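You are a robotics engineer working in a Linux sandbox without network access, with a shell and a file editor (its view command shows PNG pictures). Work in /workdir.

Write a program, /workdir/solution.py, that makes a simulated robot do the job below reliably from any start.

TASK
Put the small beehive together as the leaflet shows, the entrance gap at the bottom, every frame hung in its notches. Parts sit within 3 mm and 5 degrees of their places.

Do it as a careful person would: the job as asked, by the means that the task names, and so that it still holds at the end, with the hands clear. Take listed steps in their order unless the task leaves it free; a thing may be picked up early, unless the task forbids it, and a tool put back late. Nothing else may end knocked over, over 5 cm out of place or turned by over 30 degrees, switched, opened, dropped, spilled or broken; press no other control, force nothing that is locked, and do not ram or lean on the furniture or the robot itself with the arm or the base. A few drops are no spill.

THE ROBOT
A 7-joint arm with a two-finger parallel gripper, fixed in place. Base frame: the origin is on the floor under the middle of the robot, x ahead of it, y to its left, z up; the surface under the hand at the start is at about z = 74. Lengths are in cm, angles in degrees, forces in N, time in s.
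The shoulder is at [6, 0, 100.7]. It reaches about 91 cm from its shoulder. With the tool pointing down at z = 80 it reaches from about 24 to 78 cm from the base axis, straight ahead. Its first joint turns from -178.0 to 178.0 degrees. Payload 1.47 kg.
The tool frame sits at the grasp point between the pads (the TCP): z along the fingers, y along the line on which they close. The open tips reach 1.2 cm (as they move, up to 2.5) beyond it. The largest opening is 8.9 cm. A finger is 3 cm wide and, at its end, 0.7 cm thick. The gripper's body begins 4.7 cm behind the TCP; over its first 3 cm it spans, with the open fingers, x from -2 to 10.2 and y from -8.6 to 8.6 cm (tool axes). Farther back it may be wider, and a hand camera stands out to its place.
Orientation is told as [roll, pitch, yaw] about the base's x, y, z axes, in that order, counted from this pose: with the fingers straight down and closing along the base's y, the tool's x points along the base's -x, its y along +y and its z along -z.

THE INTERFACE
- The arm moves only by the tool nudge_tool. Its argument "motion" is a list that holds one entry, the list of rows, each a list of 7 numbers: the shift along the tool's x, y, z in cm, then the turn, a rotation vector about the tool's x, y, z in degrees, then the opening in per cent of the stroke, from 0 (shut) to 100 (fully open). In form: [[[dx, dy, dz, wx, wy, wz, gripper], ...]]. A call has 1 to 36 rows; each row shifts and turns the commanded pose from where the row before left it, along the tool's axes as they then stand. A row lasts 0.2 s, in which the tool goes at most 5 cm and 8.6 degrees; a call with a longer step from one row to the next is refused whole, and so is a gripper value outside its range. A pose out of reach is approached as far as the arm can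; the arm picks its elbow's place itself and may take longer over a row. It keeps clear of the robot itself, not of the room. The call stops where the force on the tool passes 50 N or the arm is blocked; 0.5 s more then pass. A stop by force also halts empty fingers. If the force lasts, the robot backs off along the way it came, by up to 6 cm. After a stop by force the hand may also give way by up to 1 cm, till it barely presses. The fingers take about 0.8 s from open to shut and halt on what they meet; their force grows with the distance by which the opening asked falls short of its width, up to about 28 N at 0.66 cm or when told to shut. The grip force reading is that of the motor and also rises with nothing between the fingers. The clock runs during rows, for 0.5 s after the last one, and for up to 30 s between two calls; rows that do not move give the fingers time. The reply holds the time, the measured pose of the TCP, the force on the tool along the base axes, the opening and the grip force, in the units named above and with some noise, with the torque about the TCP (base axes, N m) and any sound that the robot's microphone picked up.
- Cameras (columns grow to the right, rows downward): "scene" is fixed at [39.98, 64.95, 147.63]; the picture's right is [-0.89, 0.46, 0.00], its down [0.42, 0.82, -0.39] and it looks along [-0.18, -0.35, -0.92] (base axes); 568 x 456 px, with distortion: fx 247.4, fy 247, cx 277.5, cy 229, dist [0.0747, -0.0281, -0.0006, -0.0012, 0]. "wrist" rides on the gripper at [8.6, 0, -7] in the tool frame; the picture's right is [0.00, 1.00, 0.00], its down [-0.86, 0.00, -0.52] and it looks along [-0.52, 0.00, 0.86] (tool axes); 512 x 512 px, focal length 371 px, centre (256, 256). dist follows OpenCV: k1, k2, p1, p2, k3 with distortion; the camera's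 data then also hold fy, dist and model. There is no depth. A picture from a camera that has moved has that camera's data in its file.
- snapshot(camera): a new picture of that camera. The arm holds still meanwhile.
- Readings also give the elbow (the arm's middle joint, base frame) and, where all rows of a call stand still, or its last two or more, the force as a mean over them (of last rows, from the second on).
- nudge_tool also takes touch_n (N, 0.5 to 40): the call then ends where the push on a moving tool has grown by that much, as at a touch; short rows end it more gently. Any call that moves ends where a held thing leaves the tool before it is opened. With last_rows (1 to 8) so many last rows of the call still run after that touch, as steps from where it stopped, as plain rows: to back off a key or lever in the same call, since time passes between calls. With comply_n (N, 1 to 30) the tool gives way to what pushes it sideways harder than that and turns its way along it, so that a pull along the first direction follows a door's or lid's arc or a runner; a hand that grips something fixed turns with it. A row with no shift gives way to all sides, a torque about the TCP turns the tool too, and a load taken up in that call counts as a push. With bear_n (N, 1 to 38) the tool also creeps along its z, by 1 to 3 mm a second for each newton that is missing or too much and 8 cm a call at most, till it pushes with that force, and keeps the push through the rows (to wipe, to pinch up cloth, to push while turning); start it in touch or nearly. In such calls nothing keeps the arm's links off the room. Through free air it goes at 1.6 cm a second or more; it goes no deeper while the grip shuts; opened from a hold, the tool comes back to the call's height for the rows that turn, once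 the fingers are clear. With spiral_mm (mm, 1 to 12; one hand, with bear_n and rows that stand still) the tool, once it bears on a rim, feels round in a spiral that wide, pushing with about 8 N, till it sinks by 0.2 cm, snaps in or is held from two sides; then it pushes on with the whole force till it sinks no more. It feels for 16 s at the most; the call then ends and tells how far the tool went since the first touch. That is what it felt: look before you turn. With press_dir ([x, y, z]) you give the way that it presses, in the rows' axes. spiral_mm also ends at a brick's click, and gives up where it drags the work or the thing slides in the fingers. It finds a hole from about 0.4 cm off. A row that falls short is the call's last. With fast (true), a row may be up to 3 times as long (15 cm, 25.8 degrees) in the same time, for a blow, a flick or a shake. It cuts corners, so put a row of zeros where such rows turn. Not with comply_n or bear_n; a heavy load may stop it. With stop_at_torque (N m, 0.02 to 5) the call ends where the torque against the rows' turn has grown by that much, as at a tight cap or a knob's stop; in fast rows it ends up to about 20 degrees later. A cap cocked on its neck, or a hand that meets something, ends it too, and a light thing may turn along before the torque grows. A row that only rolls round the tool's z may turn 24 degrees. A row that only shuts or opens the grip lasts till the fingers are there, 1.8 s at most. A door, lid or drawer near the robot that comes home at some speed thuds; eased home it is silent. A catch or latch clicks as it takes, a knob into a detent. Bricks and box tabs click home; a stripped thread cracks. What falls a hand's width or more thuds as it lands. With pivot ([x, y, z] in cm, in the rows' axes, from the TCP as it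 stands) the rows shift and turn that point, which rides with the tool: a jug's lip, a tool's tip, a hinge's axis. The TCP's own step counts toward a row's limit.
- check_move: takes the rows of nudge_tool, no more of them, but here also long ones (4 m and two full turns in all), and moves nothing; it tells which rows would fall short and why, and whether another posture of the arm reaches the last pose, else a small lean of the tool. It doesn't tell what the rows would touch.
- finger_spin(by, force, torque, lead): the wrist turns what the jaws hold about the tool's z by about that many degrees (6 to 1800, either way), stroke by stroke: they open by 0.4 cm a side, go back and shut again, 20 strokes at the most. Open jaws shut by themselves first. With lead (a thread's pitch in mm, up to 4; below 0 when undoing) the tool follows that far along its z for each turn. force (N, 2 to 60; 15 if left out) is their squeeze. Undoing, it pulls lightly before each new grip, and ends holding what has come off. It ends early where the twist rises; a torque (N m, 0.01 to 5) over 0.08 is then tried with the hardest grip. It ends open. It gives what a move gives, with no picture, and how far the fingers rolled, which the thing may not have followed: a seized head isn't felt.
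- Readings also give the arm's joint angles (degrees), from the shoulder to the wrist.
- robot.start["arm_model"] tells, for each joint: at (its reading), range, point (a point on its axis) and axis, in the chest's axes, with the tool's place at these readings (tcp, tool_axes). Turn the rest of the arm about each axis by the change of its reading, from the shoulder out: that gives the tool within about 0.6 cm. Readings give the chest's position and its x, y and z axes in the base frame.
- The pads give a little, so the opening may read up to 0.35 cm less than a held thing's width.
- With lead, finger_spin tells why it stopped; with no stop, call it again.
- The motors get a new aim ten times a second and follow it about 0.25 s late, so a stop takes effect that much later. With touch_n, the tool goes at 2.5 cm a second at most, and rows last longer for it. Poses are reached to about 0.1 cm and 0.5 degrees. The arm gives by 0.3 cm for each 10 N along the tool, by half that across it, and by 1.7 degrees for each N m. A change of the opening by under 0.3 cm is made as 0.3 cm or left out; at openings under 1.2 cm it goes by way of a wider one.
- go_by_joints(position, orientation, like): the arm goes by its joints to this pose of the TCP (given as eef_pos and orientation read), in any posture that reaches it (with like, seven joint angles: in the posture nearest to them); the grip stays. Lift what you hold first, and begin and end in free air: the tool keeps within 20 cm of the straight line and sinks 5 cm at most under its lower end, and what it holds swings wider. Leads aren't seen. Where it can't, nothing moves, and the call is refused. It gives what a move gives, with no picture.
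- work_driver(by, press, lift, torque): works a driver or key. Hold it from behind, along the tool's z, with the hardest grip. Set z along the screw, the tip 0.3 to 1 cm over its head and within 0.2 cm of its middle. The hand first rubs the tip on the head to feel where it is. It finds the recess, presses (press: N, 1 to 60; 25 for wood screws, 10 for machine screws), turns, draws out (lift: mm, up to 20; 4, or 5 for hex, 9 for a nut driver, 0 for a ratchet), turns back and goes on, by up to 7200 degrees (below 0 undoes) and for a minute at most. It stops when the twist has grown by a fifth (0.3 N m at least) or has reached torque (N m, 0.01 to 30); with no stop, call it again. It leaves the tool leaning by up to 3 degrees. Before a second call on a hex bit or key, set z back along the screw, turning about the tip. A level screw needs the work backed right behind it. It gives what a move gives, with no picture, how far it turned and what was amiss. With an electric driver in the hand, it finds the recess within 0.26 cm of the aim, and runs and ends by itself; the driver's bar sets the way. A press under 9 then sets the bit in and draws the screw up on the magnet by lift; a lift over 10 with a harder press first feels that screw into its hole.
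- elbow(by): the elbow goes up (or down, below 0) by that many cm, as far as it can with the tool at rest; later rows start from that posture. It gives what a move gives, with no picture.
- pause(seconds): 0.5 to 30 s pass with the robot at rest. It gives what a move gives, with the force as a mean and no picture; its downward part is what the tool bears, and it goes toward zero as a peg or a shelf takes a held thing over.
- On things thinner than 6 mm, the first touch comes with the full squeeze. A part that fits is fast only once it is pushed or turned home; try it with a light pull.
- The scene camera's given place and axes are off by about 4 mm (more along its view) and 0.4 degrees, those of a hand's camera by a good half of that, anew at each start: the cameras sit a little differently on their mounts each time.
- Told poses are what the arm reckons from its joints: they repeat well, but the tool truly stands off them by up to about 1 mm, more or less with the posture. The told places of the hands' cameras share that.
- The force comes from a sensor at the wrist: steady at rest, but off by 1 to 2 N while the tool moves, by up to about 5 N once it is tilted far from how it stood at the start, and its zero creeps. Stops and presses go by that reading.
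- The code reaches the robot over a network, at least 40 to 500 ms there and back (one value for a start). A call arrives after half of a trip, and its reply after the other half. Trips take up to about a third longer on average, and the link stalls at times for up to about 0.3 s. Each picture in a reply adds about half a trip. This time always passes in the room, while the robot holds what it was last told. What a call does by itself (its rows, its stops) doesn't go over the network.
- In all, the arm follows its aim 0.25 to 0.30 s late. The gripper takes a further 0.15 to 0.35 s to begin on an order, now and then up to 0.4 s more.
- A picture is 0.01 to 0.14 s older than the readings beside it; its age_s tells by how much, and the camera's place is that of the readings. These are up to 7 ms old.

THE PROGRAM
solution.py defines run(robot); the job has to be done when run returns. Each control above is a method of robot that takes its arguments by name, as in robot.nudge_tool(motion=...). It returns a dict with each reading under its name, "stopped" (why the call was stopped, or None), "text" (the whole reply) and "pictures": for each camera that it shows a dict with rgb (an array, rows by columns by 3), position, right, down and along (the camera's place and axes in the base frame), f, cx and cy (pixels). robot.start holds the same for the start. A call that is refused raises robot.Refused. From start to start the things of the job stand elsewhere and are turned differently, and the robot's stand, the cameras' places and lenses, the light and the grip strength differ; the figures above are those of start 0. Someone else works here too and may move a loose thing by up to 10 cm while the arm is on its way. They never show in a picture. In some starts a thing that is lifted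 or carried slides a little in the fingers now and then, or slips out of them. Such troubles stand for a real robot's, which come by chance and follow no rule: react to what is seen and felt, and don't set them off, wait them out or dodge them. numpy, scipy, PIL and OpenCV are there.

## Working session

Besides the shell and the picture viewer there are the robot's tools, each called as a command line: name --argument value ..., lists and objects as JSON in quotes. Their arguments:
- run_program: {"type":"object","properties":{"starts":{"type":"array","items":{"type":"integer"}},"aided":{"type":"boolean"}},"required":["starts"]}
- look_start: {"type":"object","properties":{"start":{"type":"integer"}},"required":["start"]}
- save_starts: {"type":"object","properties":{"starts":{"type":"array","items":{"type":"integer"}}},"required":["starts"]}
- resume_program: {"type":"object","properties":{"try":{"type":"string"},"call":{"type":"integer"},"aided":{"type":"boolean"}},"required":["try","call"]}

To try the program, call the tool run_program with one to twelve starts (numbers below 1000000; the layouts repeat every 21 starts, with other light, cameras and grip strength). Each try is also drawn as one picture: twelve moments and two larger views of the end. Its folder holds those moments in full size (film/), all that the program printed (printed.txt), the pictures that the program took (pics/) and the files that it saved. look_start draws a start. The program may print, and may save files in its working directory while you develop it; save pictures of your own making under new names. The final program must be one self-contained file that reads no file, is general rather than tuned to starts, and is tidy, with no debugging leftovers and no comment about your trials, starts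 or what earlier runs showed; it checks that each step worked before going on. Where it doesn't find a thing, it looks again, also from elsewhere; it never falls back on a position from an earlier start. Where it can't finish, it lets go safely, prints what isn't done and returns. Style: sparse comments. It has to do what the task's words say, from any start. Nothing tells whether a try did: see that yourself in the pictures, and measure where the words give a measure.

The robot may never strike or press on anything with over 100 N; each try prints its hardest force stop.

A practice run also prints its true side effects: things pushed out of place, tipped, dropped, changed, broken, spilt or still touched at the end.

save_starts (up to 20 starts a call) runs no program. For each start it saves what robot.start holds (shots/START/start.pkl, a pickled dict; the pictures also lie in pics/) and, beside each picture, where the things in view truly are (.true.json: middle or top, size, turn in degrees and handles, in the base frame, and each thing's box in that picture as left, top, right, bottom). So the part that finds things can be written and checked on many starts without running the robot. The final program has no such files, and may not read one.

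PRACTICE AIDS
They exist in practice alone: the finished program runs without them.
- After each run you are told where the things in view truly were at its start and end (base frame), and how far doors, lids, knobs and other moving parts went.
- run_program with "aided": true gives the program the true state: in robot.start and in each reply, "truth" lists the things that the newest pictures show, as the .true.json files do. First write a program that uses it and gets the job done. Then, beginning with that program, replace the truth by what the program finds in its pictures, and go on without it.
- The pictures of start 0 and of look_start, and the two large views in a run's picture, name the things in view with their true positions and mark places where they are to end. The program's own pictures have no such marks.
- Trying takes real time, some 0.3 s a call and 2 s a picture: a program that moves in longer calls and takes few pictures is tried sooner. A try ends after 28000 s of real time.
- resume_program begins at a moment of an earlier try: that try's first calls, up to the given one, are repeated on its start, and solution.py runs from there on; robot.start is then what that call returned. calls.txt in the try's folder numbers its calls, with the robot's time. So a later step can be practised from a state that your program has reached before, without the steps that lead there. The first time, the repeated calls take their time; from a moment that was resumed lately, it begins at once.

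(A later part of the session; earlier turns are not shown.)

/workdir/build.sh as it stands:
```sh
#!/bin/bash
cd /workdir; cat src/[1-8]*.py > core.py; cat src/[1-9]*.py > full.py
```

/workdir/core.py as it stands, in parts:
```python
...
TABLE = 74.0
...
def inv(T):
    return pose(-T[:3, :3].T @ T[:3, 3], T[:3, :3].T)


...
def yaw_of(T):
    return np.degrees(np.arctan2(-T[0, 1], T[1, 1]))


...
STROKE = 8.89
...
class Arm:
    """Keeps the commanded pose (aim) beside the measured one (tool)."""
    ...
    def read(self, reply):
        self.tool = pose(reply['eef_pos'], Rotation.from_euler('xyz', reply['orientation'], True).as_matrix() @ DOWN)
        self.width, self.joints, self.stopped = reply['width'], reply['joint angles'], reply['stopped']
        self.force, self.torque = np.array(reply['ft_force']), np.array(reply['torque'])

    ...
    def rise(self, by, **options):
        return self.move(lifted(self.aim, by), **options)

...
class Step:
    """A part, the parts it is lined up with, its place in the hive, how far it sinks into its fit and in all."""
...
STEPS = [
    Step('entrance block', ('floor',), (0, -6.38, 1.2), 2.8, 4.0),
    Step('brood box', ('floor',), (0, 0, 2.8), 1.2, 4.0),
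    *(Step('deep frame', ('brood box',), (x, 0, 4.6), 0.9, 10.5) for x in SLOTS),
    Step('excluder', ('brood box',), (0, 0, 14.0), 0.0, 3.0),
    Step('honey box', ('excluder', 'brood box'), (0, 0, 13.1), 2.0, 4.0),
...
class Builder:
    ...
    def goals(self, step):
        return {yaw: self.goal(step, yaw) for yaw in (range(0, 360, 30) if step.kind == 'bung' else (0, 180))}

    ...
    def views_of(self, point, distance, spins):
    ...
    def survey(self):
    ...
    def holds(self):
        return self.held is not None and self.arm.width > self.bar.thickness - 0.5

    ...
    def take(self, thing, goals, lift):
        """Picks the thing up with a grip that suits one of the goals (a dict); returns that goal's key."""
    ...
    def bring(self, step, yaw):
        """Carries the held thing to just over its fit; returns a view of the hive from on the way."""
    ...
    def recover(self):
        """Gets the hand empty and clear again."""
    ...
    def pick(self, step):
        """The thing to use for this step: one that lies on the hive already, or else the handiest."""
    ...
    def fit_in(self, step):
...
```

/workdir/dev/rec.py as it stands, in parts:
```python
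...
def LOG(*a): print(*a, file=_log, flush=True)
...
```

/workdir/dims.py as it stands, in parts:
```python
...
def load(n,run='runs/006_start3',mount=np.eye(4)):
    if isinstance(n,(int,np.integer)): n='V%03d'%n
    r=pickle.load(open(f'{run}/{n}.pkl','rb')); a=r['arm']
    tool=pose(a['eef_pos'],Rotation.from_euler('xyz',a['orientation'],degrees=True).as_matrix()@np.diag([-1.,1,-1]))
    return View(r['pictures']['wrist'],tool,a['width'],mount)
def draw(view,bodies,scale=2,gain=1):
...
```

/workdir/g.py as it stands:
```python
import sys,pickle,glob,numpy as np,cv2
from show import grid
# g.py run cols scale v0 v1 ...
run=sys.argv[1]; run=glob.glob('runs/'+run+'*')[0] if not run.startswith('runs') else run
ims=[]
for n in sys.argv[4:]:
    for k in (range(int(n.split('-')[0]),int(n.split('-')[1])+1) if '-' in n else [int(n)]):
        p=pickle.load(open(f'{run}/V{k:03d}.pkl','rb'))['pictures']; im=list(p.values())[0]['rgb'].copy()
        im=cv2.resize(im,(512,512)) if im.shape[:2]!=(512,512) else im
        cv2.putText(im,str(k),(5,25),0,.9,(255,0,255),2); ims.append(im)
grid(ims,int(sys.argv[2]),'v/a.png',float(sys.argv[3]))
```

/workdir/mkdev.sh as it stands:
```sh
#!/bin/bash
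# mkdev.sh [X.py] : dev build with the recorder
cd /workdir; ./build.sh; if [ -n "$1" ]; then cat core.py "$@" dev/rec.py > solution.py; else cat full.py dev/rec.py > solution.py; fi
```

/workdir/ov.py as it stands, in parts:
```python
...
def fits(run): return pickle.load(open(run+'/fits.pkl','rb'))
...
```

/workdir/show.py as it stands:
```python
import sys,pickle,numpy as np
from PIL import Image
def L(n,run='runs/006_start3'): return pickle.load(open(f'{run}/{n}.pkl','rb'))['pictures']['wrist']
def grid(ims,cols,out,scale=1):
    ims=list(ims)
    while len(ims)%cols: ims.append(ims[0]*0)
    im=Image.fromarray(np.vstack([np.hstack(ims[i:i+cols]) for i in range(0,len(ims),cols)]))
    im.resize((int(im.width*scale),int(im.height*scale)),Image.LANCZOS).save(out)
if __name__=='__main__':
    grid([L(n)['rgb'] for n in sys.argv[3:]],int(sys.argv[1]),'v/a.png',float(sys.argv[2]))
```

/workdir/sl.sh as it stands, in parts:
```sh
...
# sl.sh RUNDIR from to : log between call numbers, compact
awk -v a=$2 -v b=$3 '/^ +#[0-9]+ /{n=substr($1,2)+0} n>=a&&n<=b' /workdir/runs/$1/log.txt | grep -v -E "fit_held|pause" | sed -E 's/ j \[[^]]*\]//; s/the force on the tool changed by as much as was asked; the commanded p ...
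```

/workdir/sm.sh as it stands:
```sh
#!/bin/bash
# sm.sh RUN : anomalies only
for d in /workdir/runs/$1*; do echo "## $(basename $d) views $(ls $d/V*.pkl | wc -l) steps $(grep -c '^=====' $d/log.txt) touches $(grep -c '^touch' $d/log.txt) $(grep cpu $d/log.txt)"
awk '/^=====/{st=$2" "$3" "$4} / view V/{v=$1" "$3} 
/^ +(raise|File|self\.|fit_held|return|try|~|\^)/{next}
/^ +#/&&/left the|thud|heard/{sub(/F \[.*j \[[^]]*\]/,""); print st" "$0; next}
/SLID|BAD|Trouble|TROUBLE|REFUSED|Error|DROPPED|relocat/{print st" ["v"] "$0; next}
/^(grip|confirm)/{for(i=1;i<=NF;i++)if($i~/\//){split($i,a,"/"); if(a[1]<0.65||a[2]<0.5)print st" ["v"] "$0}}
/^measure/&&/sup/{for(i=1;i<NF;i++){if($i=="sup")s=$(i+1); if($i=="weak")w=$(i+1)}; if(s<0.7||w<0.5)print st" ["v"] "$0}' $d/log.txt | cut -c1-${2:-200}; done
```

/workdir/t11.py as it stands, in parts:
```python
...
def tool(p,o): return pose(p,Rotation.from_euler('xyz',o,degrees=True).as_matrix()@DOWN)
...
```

```bash
cd /workdir; ./sm.sh 023 170 | grep -v confirm | head -70; grep -E "^drag" -A12 runs/023_*/log.txt | grep -E "drag|measure roof" | cut -c1-170
```

```text
## 023_start28 views 122 steps 18 touches 17 cpu 52
shallow frame (-3, [#403 V076] grip shallow frame 97 0.95/0.92 [-0.16, 0.02, 0.05, 0.15, -0.3, -0.04] SLID
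shallow frame (0, [#443 V083] grip shallow frame 36 1.00/1.00 [-0.0, -0.01, -0.07, -0.11, -0.43, -0.11] SLID
roof (0, 0, [#587 V108] measure roof sup 0.07 weak 0.08 n 200 col 0.70 [-0.11, 0.04, 0.0, 0.0, -0.0, 0.2] [82.6, 10.61, 74.02]
roof (0, 0, [#601 V111] TROUBLE the roof is not where it was
roof (0, 0, [#645 V118] grip roof 100 0.89/0.35 [-0.03, 0.04, -0.0, -0.08, -0.01, 0.02] 
roof (0, 0, [#649 V119] grip roof 100 0.90/0.35 [-0.01, 0.01, -0.01, 0.02, -0.0, 0.02] 
roof (0, 0, [#653 V120] grip roof 99 0.89/0.35 [-0.0, -0.01, 0.0, 0.31, -0.0, 0.08] 
## 023_start31 views 210 steps 9 touches 0 cpu 59
entrance block (0,    #84 nudge 17 148.6 [47.13, -27.06, 93.85] [0.1, 0.1, -165.0]  ['heard: thud', 'stopped in row 14: the held thing left the tool; the commanded pose i
entrance block (0, [#82 V017] TROUBLE the way was cut short (stopped in row 14: the held thing left the tool; the commanded pose is now the measured one)
entrance block (0, [#82 V017] DROPPED entrance block [ 47.2 -27.1  93.9]
entrance block (0, [#103 V021] measure entrance block sup 0.13 weak 0.11 n 109 col 0.15 [0.01, 0.07, -0.0, -0.0, 0.0, -0.61] [47.17, -27.01, 78.0]
entrance block (0, [#117 V024] TROUBLE the entrance block is not where it was
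entrance block (0, [#252 V053] TROUBLE no entrance block was found
entrance block (0, [#370 V079] TROUBLE no entrance block was found
entrance block (0, [#490 V105] TROUBLE no entrance block was found
entrance block (0, [#610 V131] TROUBLE no entrance block was found
entrance block (0, [#731 V157] TROUBLE no entrance block was found
entrance block (0, [#849 V183] TROUBLE no entrance block was found
entrance block (0, [#970 V209] TROUBLE no entrance block was found
## 023_start34 views 121 steps 18 touches 17 cpu 48
deep frame (6, [#291 V055] grip deep frame 60 0.73/0.56 [0.07, -0.01, 0.02, -0.15, -0.58, -0.07] SLID
shallow frame (-6, [#384 V073] grip shallow frame 81 0.80/0.61 [0.13, 0.02, -0.07, 0.22, -0.01, -0.1] SLID
crown board (0, [#532 V099] grip crown board 111 0.91/0.82 [-0.04, 0.02, 0.07, 0.18, -0.25, 0.02] SLID
roof (0, 0, [#583 V108] measure roof sup 0.11 weak 0.08 n 204 col 0.76 [-0.05, -0.07, -0.0, 0.0, 0.0, -0.78] [86.6, -7.63, 74.08]
roof (0, 0, [#597 V111] TROUBLE the roof is not where it was
roof (0, 0, [#638 V118] grip roof 89 0.99/0.99 [0.03, -0.0, -0.03, 0.07, -0.2, 0.03] SLID
## 023_start39 views 117 steps 17 touches 18 cpu 49
brood box (0, [#124 V025] measure floor sup 0.63 weak 0.64 n 147 col 0.39 [-0.01, -0.05, -0.03, 0.01, -0.02, 0.11] [52.97, 37.93, 73.96]
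deep frame (-6, [#153 V031] grip deep frame 72 0.74/0.59 [0.08, 0.01, -0.01, 0.03, -0.51, 0.07] SLID
shallow frame (-3, [#399 V075] grip shallow frame 73 0.79/0.59 [0.21, 0.03, -0.28, 0.31, 2.33, 0.0] SLID
shallow frame (-3, [#402 V076] grip shallow frame 79 0.95/0.91 [0.23, 0.02, -0.14, 0.23, 3.12, -0.02] SLID
runs/023_start28/log.txt:drag [-9.31, 4.43, 0.02] -12.194402568616663
runs/023_start28/log.txt-measure roof sup 0.07 weak 0.08 n 200 col 0.70 [-0.11, 0.04, 0.0, 0.0, -0.0, 0.2] [82.6, 10.61, 74.02]
runs/023_start28/log.txt:drag [-1.12, 1.52, 0.05] -0.4378040346601262
runs/023_start28/log.txt-measure roof sup 0.91 weak 0.87 n 206 col 0.97 [-0.05, -0.55, -0.0, 0.01, 0.0, -3.19] [83.34, 11.14, 74.02]
runs/023_start28/log.txt-measure roof sup 0.91 weak 0.87 n 206 col 0.97 [0.01, 0.0, 0.01, 0.01, 0.0, -0.01] [83.35, 11.15, 74.03]
runs/023_start28/log.txt:drag [-2.95, 4.58, 0.18] -0.2637435208862815
runs/023_start28/log.txt-measure roof sup 0.98 weak 0.97 n 219 col 0.97 [0.11, -0.89, -0.01, 0.78, -0.01, -10.97] [80.97, 15.05, 74.02]
runs/023_start28/log.txt-measure roof sup 0.93 weak 0.89 n 241 col 0.97 [0.01, -0.05, 0.0, -1.11, -0.01, -0.05] [81.0, 15.0, 74.02]
runs/023_start34/log.txt:drag [-7.17, -7.21, 0.02] 19.71493515184602
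runs/023_start34/log.txt-measure roof sup 0.11 weak 0.08 n 204 col 0.76 [-0.05, -0.07, -0.0, 0.0, 0.0, -0.78] [86.6, -7.63, 74.08]
runs/023_start39/log.txt:drag [-8.79, -5.32, -0.07] 14.102550322875501
runs/023_start39/log.txt-measure roof sup 0.74 weak 0.62 n 223 col 0.98 [-0.59, -1.46, 0.14, -0.45, -0.99, 21.33] [83.45, 2.5, 74.16]
```

```bash
cd /workdir; awk '/=====/{f=1} f' runs/023_start31/log.txt | grep -v -E "fit_held|pause" | sed -E 's/ j \[[^]]*\]//; s/the force on the tool changed by as much as was asked; the commanded pose now lies/TOUCH/; s/ +#/#/; s/nudge //' | cut -c1-230 | head -50
```

```text
===== entrance block (0, -6.38, 1.2)
plan entrance block 3.6 2.0 [0.0, 0.0, 3.2, 0.0, 0.0, 180.0]
#73 5 129.4 [59.61, -24.9, 93.99] [0.0, 0.1, -85.3] F [-0.1, 0.1, 0.0] [-0.02, -0.02, 0.0] w 2.76 0.1 
#74 2 130.7 [59.6, -24.93, 88.17] [0.0, 0.1, -85.4] F [0.0, 0.1, -0.1] [-0.01, 0.02, 0.0] w 2.76 0.1 
#76 view V016
measure entrance block sup 1.00 weak 1.00 n 114 col 1.00 [-0.03, 0.0, 0.01, 0.0, -0.0, -0.02] [59.65, -24.98, 74.02]
#77 3 135.8 [59.63, -24.96, 80.77] [0.0, 0.1, -85.3] F [0.3, -0.1, 0.1] [0.01, 0.04, 0.0] w 2.76 0.0 
#78 2 136.9 [59.65, -24.96, 79.79] [0.0, 0.1, -85.3] F [0.1, 0.0, 0.1] [-0.01, 0.01, 0.01] w 2.76 0.0 
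   settle [0.5] [-0.0, -0.02, 0.02] [-0.0, -0.1, 0.2]
#79 13 140.2 [59.7, -24.97, 77.22] [0.0, 0.1, -85.3] F [-0.1, 0.1, 0.0] [-0.02, 0.0, 0.0] w 2.76 0.0 
   down 0.01 None
#80 1 141.7 [59.69, -24.97, 77.19] [0.0, 0.1, -85.3] F [0.1, 0.1, 0.1] [-0.02, 0.02, 0.0] w 1.2 24.8 ['mean force: [0.09, 0.07, 0.13]']
#82 view V017
confirm entrance block 77 0.99/0.94 [0.01, 0.01, -0.0, 0.0, -0.01, 0.13]
#83 5 144.9 [59.66, -24.92, 81.26] [0.0, 0.1, -85.3] F [0.1, -0.1, -0.2] [0.02, 0.01, -0.01] w 1.2 24.8 
#84 17 148.6 [47.13, -27.06, 93.85] [0.1, 0.1, -165.0] F [0.2, 0.2, -0.1] [-0.03, 0.03, 0.0] w 0.0 21.1 ['heard: thud', 'stopped in row 14: the held thing left the tool; the commanded pose is now the measured one']
TROUBLE the way was cut short (stopped in row 14: the held thing left the tool; the commanded pose is now the measured one)
DROPPED entrance block [ 47.2 -27.1  93.9]
#86 5 151.6 [47.17, -27.04, 97.92] [0.1, 0.1, -164.8] F [0.1, -0.1, -0.1] [0.0, 0.01, 0.0] w 0.0 20.3 
#87 23 157.0 [44.55, -20.77, 99.94] [-0.3, 0.0, 31.7] F [0.0, 0.0, 0.1] [0.0, -0.01, 0.0] w 8.88 0.0 
#88 1 157.9 [44.56, -20.77, 99.93] [-0.3, 0.0, 31.9] F [0.1, -0.2, -0.1] [0.03, 0.01, -0.01] w 8.88 0.2 ['mean force: [0.06, -0.15, -0.1]']
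#90 view V018
#91 17 163.5 [44.55, -20.81, 99.91] [-0.2, 0.0, 151.9] F [0.1, 0.1, 0.3] [-0.01, 0.02, 0.0] w 8.88 0.1 
#92 go_by  164.7 [44.54, -20.83, 100.01] [-0.2, 0.1, 151.8] F [0.1, -0.1, 0.0] [0.02, 0.02, -0.01] w 8.88 0.0 
#93 1 165.6 [44.54, -20.83, 100.02] [-0.2, 0.1, 151.8] F [0.1, -0.1, 0.1] [0.01, 0.01, -0.01] w 8.88 0.0 ['mean force: [0.14, -0.07, 0.03]']
#95 view V019
#96 18 171.4 [44.54, -20.85, 100.02] [-0.1, 0.2, -88.4] F [0.1, -0.1, 0.1] [0.0, 0.02, 0.0] w 8.88 0.1 
#97 1 172.4 [44.54, -20.84, 100.02] [-0.1, 0.2, -88.5] F [0.1, -0.1, 0.2] [0.02, 0.02, 0.0] w 8.88 0.0 ['mean force: [0.11, -0.1, 0.15]']
#99 view V020
measure floor sup 0.98 weak 0.99 n 941 col 0.70 [-0.01, 0.0, 0.0, 0.01, 0.01, 0.13] [44.55, -20.78, 74.0]
===== entrance block (0, -6.38, 1.2)
plan entrance block 0.5 2.0 [0.0, 0.0, 3.2, 0.0, 0.0, 180.0]
#100 12 177.9 [47.19, -27.13, 100.0] [-0.1, 0.1, -164.9] F [0.1, 0.1, 0.3] [-0.02, 0.01, 0.0] w 2.8 0.1 
#101 2 179.1 [47.2, -27.08, 92.22] [-0.1, 0.1, -164.7] F [0.1, 0.0, 0.4] [0.0, 0.01, -0.01] w 2.8 0.1 
#103 view V021
measure entrance block sup 0.13 weak 0.11 n 109 col 0.15 [0.01, 0.07, -0.0, -0.0, 0.0, -0.61] [47.17, -27.01, 78.0]
#104 18 185.2 [47.19, -27.06, 105.0] [0.1, 0.1, 86.7] F [0.2, 0.1, 0.0] [-0.02, 0.03, -0.01] w 8.88 0.0 
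#105 go_by  186.3 [47.18, -27.07, 105.0] [0.1, 0.1, 86.7] F [0.2, -0.1, 0.0] [0.01, 0.02, -0.01] w 8.88 0.1 
#106 1 187.2 [47.19, -27.07, 105.0] [0.1, 0.1, 86.7] F [0.1, -0.2, 0.2] [0.03, 0.01, -0.01] w 8.88 0.1 ['mean force: [0.13, -0.08, 0.04]']
#108 view V022
#109 10 191.4 [47.16, -27.12, 104.99] [0.2, 0.0, 146.9] F [0.3, 0.1, 0.0] [-0.01, 0.04, -0.01] w 8.88 0.0 
#110 go_by  192.5 [47.16, -27.11, 105.0] [0.2, 0.0, 146.7] F [0.1, 0.1, 0.0] [-0.01, 0.01, 0.0] w 8.88 0.0 
#111 1 193.4 [47.16, -27.11, 105.0] [0.2, 0.0, 146.7] F [0.3, -0.1, 0.0] [0.01, 0.03, 0.0] w 8.88 0.1 ['mean force: [0.18, 0.0, 0.02]']
#113 view V023
#114 9 197.4 [47.22, -27.05, 104.97] [0.2, 0.1, -153.3] F [0.1, -0.3, 0.0] [0.04, 0.01, 0.0] w 8.88 0.1 
#115 1 198.4 [47.23, -27.05, 104.97] [0.2, 0.0, -153.5] F [0.2, -0.2, 0.2] [0.02, 0.02, 0.0] w 8.88 0.0 ['mean force: [0.1, -0.21, 0.07]']
#117 view V024
TROUBLE the entrance block is not where it was
#119 5 202.8 [47.17, -27.03, 108.97] [0.2, 0.0, -153.5] F [0.2, 0.0, 0.1] [-0.01, 0.04, -0.01] w 8.88 0.0 
#120 25 208.6 [44.58, -20.76, 108.98] [-0.2, 0.0, 31.7] F [0.3, 0.0, 0.2] [-0.01, 0.04, 0.0] w 8.88 0.1 
```

```bash
cd /workdir
for s in 28 34 39; do awk '/===== roof/{f=1} f' runs/023_start$s/log.txt | grep -B5 -E "^drag" | grep -v "^--" | sed -E 's/ j \[[^]]*\]//; s/the force on the tool changed by as much as was asked; the commanded pose now lies/TOUCH/; s/ +#/#/; s/nudge //' | grep -v -E "settle|   down" | cut -c1-150; python - <<E
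from dims import *
for f in pickle.load(open('runs/023_start$s/fits.pkl','rb')):
    if f['kind']=='roof' and f['what']=='measure': print(f['n'],f['before'][:2,3].round(2),round(yaw_of(f['before']),1),f['after'][:2,3].round(2),round(yaw_of(f['after']),1))
E
done; python g.py runs/023_start31 3 1.0 21-23
```

```text
#581 11 894.9 [93.84, 2.97, 81.32] [0.1, 55.0, -175.6] F [-0.9, -0.2, 0.1] [0.03, -0.02, 0.03] w 0.0 22.6 
#582 23 900.2 [83.9, 7.7, 81.34] [0.1, 55.0, -175.6] F [-0.1, -2.3, 0.7] [0.03, -0.01, 0.04] w 0.0 22.9 
#583 4 901.6 [84.83, 7.38, 84.32] [0.0, 55.0, -175.6] F [-1.0, -0.3, -0.1] [0.04, -0.06, 0.03] w 0.0 23.2 
drag [-9.31, 4.43, 0.02] -12.194402568616663
#610 11 940.2 [85.1, 6.7, 81.48] [0.1, 30.0, -172.6] F [-0.8, 0.3, 0.0] [-0.02, -0.09, -0.01] w 0.0 21.5 
#611 23 942.3 [83.56, 8.78, 81.55] [0.3, 30.2, -172.6] F [-1.1, -0.1, 0.1] [0.03, -0.12, 0.01] w 0.0 21.4 ["stopped in row 8: TOUCH on the row's line,
#612 4 943.7 [84.26, 7.92, 84.46] [0.0, 29.8, -172.8] F [-0.6, -0.2, -0.4] [0.04, -0.08, 0.01] w 0.0 21.8 
drag [-1.12, 1.52, 0.05] -0.4378040346601262
#623 11 958.1 [84.13, 7.81, 81.45] [0.0, 30.0, -171.8] F [-0.9, -0.2, 0.1] [0.03, -0.08, 0.01] w 0.0 21.3 
#624 23 961.7 [80.8, 12.98, 81.65] [0.0, 30.2, -171.8] F [-2.2, 0.4, 2.4] [0.04, -0.08, 0.01] w 0.0 21.4 ["stopped in row 15: TOUCH on the row's line,
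#625 4 963.1 [81.48, 11.93, 84.47] [0.1, 30.0, -171.9] F [-0.8, 0.0, -0.2] [0.01, -0.09, 0.0] w 0.0 21.6 
drag [-2.95, 4.58, 0.18] -0.2637435208862815
107 [91.92  6.28] 64.3 [92.    6.25] 64.3
108 [82.69 10.68] 59.4 [82.69 10.68] 59.4
112 [84.12 10.11] 36.4 [84.18 10.1 ] 36.4
113 [83.06 11.61] 36.3 [83.34 11.14] 33.1
114 [83.34 11.14] 33.1 [83.35 11.15] 33.1
115 [80.39 15.73] 33.0 [80.97 15.05] 22.0
116 [80.97 15.05] 22.0 [81. 15.] 21.9
121 [51.73 33.18] -53.0 [51.61 33.3 ] -53.2
#577 11 928.0 [93.57, 4.2, 81.44] [0.4, 55.0, 179.9] F [-0.2, -0.8, 0.9] [0.04, 0.07, 0.04] w 0.0 20.9 
#578 23 933.3 [85.91, -3.51, 81.46] [-0.5, 55.0, 179.2] F [-0.3, 0.4, 2.9] [0.05, -0.02, 0.04] w 0.0 21.3 
#579 4 934.8 [86.61, -2.91, 84.39] [-0.4, 55.0, 179.4] F [-0.3, -0.8, 1.0] [0.04, 0.08, 0.03] w 0.0 21.1 
drag [-7.17, -7.21, 0.02] 19.71493515184602
107 [93.67 -0.44] 135.3 [93.68 -0.44] 135.2
108 [86.51 -7.66] 143.1 [86.51 -7.66] 143.1
112 [88.68 -6.57] 156.0 [88.65 -6.62] 156.3
115 [ 78.44 -18.99] 156.0 [ 78.46 -18.94] 156.4
120 [56.65 24.25] 134.8 [56.68 24.35] 134.9
#577 11 913.1 [92.17, 10.93, 81.35] [0.3, 54.8, -174.8] F [0.0, 0.1, 1.0] [-0.02, 0.11, -0.02] w 0.0 22.6 
#578 23 918.3 [82.78, 5.25, 81.27] [0.3, 54.8, -174.8] F [1.0, 1.4, 1.9] [-0.03, 0.11, -0.06] w 0.0 22.8 
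#579 4 919.8 [83.52, 5.76, 84.25] [0.3, 54.8, -174.8] F [-0.1, 0.1, 0.9] [-0.02, 0.1, -0.03] w 0.0 22.2 
drag [-8.79, -5.32, -0.07] 14.102550322875501
106 [90.65  7.39] 121.2 [90.72  7.42] 121.2
107 [81.93  2.1 ] 126.9 [83.45  2.5 ] 148.2
108 [83.45  2.5 ] 148.2 [83.35  2.59] 148.0
111 [79.5  -2.19] 156.9 [79.61 -2.11] 156.8
116 [52.88 38.02] 137.1 [52.9  38.13] 137.0
```

View /workdir/v/a.png

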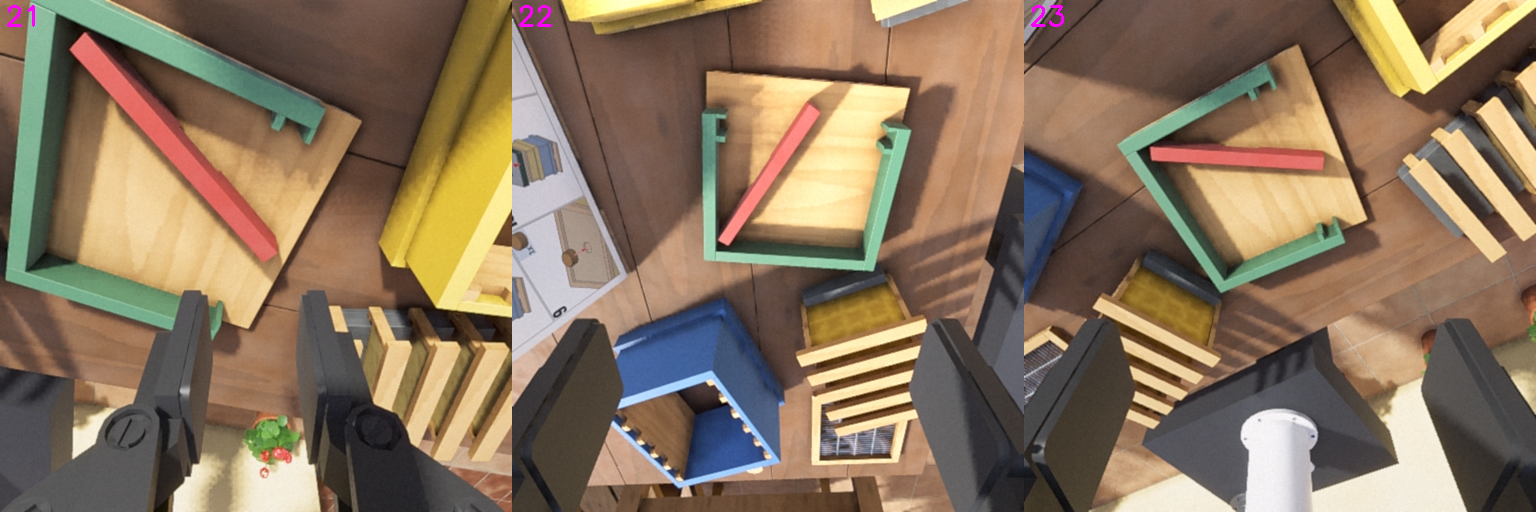

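```bash
cd /workdir; cat > dev/slip.py <<'E'

_rng = np.random.default_rng(int(__import__('time').time()))
_send = Arm.send
def _send_slip(self, steps, **options):
    left = getattr(self, 'slip_in', None)
    if left is None or self.opening != 0: return _send(self, steps, **options)
    if left >= len(steps):
        self.slip_in = left - len(steps); return _send(self, steps, **options)
    self.slip_in = None
    steps = list(steps[:left + 6])
    steps += [np.zeros(6)] * (left + 6 - len(steps))
    wide = 100 * (self.width + 0.7) / STROKE
    rows = [[*map(float, s), wide if left <= k < left + 2 else 0] for k, s in enumerate(steps)][:36]
    self.read(self.robot.nudge_tool(motion=[rows], **options))
    self.stopped = 'injected slip'; LOG('INJECTED', left, self.width)
Arm.send = _send_slip
E
cat > dev/c.py <<'E'
def run(robot):
    b=Builder(robot); b.survey(); b.fit_in(STEPS[0]); b.fit_in(STEPS[1]); drops=[]
    for k in range(10):
        st=STEPS[2+k] if k<5 else Step('shallow frame',('brood box',),(3*(k-7),0,15.7),0.9,7.0)
        try:
            thing=b.pick(st); yaw=b.take(thing,b.goals(st),st.lift)
            b.arm.slip_in=int(_rng.integers(0,13))
            b.bring(st,yaw)
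        except Trouble as t: LOG('TROUBLE',t)
        b.arm.slip_in=None
        if b.holds(): b.recover(); continue
        T=b.arm.tool@inv(b.grip); b.held=None; b.things.remove(thing); b.arm.rise(4); b.arm.opening=STROKE
        vs=b.views_of(np.r_[T[:2,3],TABLE+6],30,(45,135,225,315))
        drops.append(dict(kind=thing.kind,T=T,views=[v.n for v in vs],things=[(t.kind,t.T) for t in b.things],mount=b.arm.mount))
        _pk.dump(drops,open('drops.pkl','wb'))
E
./mkdev.sh dev/c.py dev/slip.py
```

```text
(no output)
```

run_program --starts '[3,11]' --aided true

```text
start 3: the program ran to its end; ended at 657 s after 373 calls; force stops 0; side effects: none; picture: runs/024_start3/film.png
truly, at the start (base frame, cm): hive floor middle [46.5, -11.7, 76.0], turned -93.0 degrees; entrance block middle [32.3, -16.3, 75.4], turned -103.0 degrees; brood box middle [59.5, 9.5, 79.6], turned -90.0 degrees; deep frame middle [40.3, 18.8, 79.2], turned -96.0 degrees; deep frame middle [39.9, 15.4, 79.2], turned -96.0 degrees; deep frame middle [39.5, 12.1, 79.2], turned -96.0 degrees; deep frame middle [39.2, 8.7, 79.2], turned -96.0 degrees; deep frame middle [38.8, 5.3, 79.2], turned -96.0 degrees; queen excluder middle [42.4, 34.7, 74.5], turned 61.0 degrees; honey box middle [58.4, -35.9, 78.2], turned -89.0 degrees; shallow frame middle [41.7, -31.0, 77.4], turned -109.0 degrees; shallow frame middle [40.6, -34.2, 77.4], turned -109.0 degrees; shallow frame middle [39.4, -37.5, 77.4], turned -109.0 degrees; shallow frame middle [38.3, -40.7, 77.4], turned -109.0 degrees; shallow frame middle [37.2, -43.9, 77.4], turned -109.0 degrees; crown board middle [39.6, -61.4, 74.5], turned -87.0 degrees
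truly, at the end (base frame, cm): hive floor middle [46.6, -11.7, 76.0], turned -93.0 degrees; brood box middle [48.1, -11.9, 82.4], turned 87.0 degrees; deep frame middle [53.9, 9.9, 74.7], turned -156.0 degrees; deep frame middle [47.4, 5.5, 77.3], turned 144.0 degrees; deep frame middle [48.3, -11.6, 83.8], turned -91.0 degrees; deep frame middle [40.1, 2.5, 76.2], turned 92.0 degrees; deep frame middle [48.4, -5.9, 83.2], turned -93.0 degrees; queen excluder middle [42.4, 34.7, 74.5], turned 61.0 degrees; honey box middle [58.4, -35.9, 78.2], turned -89.0 degrees; shallow frame middle [42.0, -30.2, 77.4], turned -109.0 degrees; shallow frame middle [40.9, -33.5, 77.5], turned -109.0 degrees; shallow frame middle [39.1, -35.5, 77.9], turned -109.0 degrees; shallow frame middle [40.7, -41.8, 76.9], turned -109.0 degrees; shallow frame middle [36.9, -44.7, 77.4], turned -109.0 degrees; crown board middle [39.6, -61.4, 74.5], turned -87.0 degrees; cork bung middle [63.4, 28.4, 75.0], turned -2.0 degrees
Traceback (most recent call last):
  File "solution.py", line 1563, in run
    try: _run(_Rec(robot))
         ~~~~^^^^^^^^^^^^^
  File "solution.py", line 1519, in run
    T=b.arm.tool@inv(b.grip); b.held=None; b.things.remove(thing); b.arm.rise(4); b.arm.opening=STROKE
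                                           ~~~~~~~~~~~~~~~^^^^^^^
ValueError: list.remove(x): x not in list

start 11: the program ran to its end; ended at 873 s after 435 calls; force stops 0; side effects: none; picture: runs/024_start11/film.png
truly, at the start (base frame, cm): hive floor middle [51.6, -10.1, 76.0], turned -88.0 degrees; entrance block middle [36.5, -12.4, 75.4], turned 68.0 degrees; brood box middle [60.8, 15.0, 79.6], turned 167.0 degrees; deep frame middle [39.5, 16.3, 79.2], turned -90.0 degrees; deep frame middle [39.5, 12.9, 79.2], turned -90.0 degrees; deep frame middle [39.5, 9.5, 79.2], turned -90.0 degrees; deep frame middle [39.5, 6.1, 79.2], turned -90.0 degrees; deep frame middle [39.5, 2.7, 79.2], turned -90.0 degrees; queen excluder middle [40.0, 30.7, 74.5], turned -89.0 degrees; honey box middle [59.5, -32.2, 78.2], turned -90.0 degrees; shallow frame middle [40.1, -30.2, 77.4], turned -96.0 degrees; shallow frame middle [39.7, -33.6, 77.4], turned -96.0 degrees; shallow frame middle [39.4, -37.0, 77.4], turned -96.0 degrees; shallow frame middle [39.0, -40.3, 77.4], turned -96.0 degrees; shallow frame middle [38.6, -43.7, 77.4], turned -96.0 degrees; crown board middle [41.6, -58.3, 74.5], turned -25.0 degrees
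truly, at the end (base frame, cm): hive floor middle [51.6, -10.2, 76.0], turned -88.0 degrees; entrance block middle [46.7, -10.3, 76.5], turned 92.0 degrees; brood box middle [53.2, -10.2, 82.4], turned 92.0 degrees; deep frame middle [40.4, 16.2, 79.2], turned -90.0 degrees; deep frame middle [54.0, -13.2, 79.5], turned 16.0 degrees; deep frame middle [53.0, -4.2, 83.2], turned -88.0 degrees; deep frame middle [52.8, -2.8, 89.1], turned -88.0 degrees; deep frame middle [38.7, 2.7, 79.2], turned -90.0 degrees; queen excluder middle [40.0, 30.7, 74.5], turned -89.0 degrees; honey box middle [59.5, -32.2, 78.2], turned -90.0 degrees; shallow frame middle [40.3, -31.9, 77.9], turned -98.0 degrees; shallow frame middle [39.5, -34.3, 77.5], turned -96.0 degrees; shallow frame middle [39.4, -36.9, 77.4], turned -96.0 degrees; shallow frame middle [39.4, -20.1, 75.4], turned 47.0 degrees; shallow frame middle [45.3, -32.3, 79.2], turned -102.0 degrees; crown board middle [41.6, -58.3, 74.5], turned -25.0 degrees
```

```bash
cd /workdir; python - <<'E'
from dims import *
ims=[]
for run in ('runs/024_start3','runs/024_start11'):
    D=pickle.load(open(run+'/drops.pkl','rb'))
    for d in D:
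        print(run,d['kind'],d['T'][:3,3].round(1),d['views'])
        n=d['views'][0]; p=pickle.load(open(f'{run}/V{n:03d}.pkl','rb')); im=p['pictures']['wrist']['rgb'].copy(); cv2.putText(im,run[-2:]+' %d'%n,(5,25),0,.9,(255,0,255),2); ims.append(im)
print([t for t in p['truth'] if 'frame' in t['name']][:3])
grid(ims,4,'v/a.png',0.85)
E
grep -E "INJECTED|TROUBLE" runs/024_*/log.txt | cut -c1-120 | head -40
```

```text
runs/024_start3 deep frame [48.6 -5.8 86.1] [31, 32, 33, 34]
runs/024_start3 deep frame [45.7 -0.9 94.5] [37, 38, 39, 40]
runs/024_start3 deep frame [ 48.2 -11.8  94.6] [43, 44, 45, 46]
runs/024_start3 deep frame [ 48.1 -14.8  94.6] [49, 50, 51, 52]
runs/024_start3 deep frame [45.5  6.  94.6] [55, 56, 57, 58]
runs/024_start3 shallow frame [ 47.5 -20.1  99.1] [61, 62, 63, 64]
runs/024_start3 shallow frame [ 47.7 -19.5  99.1] [67, 68, 69, 70]
runs/024_start11 deep frame [52.8 -4.  80.3] [31, 32, 33, 34]
runs/024_start11 deep frame [49.7 -3.9 94.6] [37, 38, 39, 40]
runs/024_start11 deep frame [ 53.  -10.   94.5] [43, 44, 45, 46]
runs/024_start11 deep frame [ 53.1 -13.   94.6] [49, 50, 51, 52]
runs/024_start11 deep frame [46.   8.9 94.7] [55, 56, 57, 58]
runs/024_start11 shallow frame [ 50.9 -12.3  99.1] [61, 62, 63, 64]
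runs/024_start11 shallow frame [ 40.1 -33.6  75.9] [66, 67, 68, 69]
runs/024_start11 shallow frame [ 51.3 -21.8  99.1] [72, 73, 74, 75]
runs/024_start11 shallow frame [ 39.5 -36.8  75.8] [77, 78, 79, 80]
runs/024_start11 shallow frame [ 52.  -19.9  99.1] [83, 84, 85, 86]
[{'name': 'deep frame', 'centre': [40.4, 16.2, 79.2], 'size': [1.6, 13.5, 9.2], 'yaw': -90.0, 'tilt': 0, 'foot_top_z': [74.6, 83.8]}, {'name': 'deep frame', 'centre': [54.0, -13.2, 79.5], 'size': [1.6, 13.5, 9.2], 'yaw': 16.0, 'tilt': 84, 'foot_top_z': [74.3, 84.7]}, {'name': 'deep frame', 'centre': [53.0, -4.2, 83.2], 'size': [1.6, 13.5, 9.2], 'yaw': -88.0, 'tilt': 0, 'foot_top_z': [78.6, 87.8]}]
runs/024_start11/log.txt:INJECTED 1 0.0
runs/024_start11/log.txt:INJECTED 0 0.0
runs/024_start11/log.txt:TROUBLE the way was cut short (injected slip)
runs/024_start11/log.txt:INJECTED 6 0.0
runs/024_start11/log.txt:TROUBLE the way was cut short (injected slip)
runs/024_start11/log.txt:INJECTED 9 0.0
runs/024_start11/log.txt:TROUBLE the way was cut short (injected slip)
runs/024_start11/log.txt:INJECTED 0 0.0
runs/024_start11/log.txt:TROUBLE the way was cut short (injected slip)
runs/024_start11/log.txt:INJECTED 3 0.0
runs/024_start11/log.txt:TROUBLE the way was cut short (injected slip)
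runs/024_start11/log.txt:TROUBLE the fingers did not get down beside the shallow frame
runs/024_start11/log.txt:INJECTED 4 0.0
runs/024_start11/log.txt:TROUBLE the way was cut short (injected slip)
runs/024_start11/log.txt:TROUBLE the fingers did not get down beside the shallow frame
runs/024_start11/log.txt:INJECTED 4 0.0
runs/024_start11/log.txt:TROUBLE the way was cut short (injected slip)
runs/024_start3/log.txt:INJECTED 0 0.0
runs/024_start3/log.txt:TROUBLE the deep frame caught on its way down
runs/024_start3/log.txt:INJECTED 0 0.0
runs/024_start3/log.txt:TROUBLE the way was cut short (injected slip)
runs/024_start3/log.txt:INJECTED 6 0.0
runs/024_start3/log.txt:TROUBLE the way was cut short (injected slip)
runs/024_start3/log.txt:INJECTED 9 0.0
runs/024_start3/log.txt:TROUBLE the way was cut short (injected slip)
runs/024_start3/log.txt:INJECTED 0 0.0
runs/024_start3/log.txt:TROUBLE the way was cut short (injected slip)
runs/024_start3/log.txt:INJECTED 3 0.0
runs/024_start3/log.txt:TROUBLE the way was cut short (injected slip)
runs/024_start3/log.txt:INJECTED 4 0.0
runs/024_start3/log.txt:TROUBLE the way was cut short (injected slip)
runs/024_start3/log.txt:TROUBLE the shallow frame is not where it was
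```

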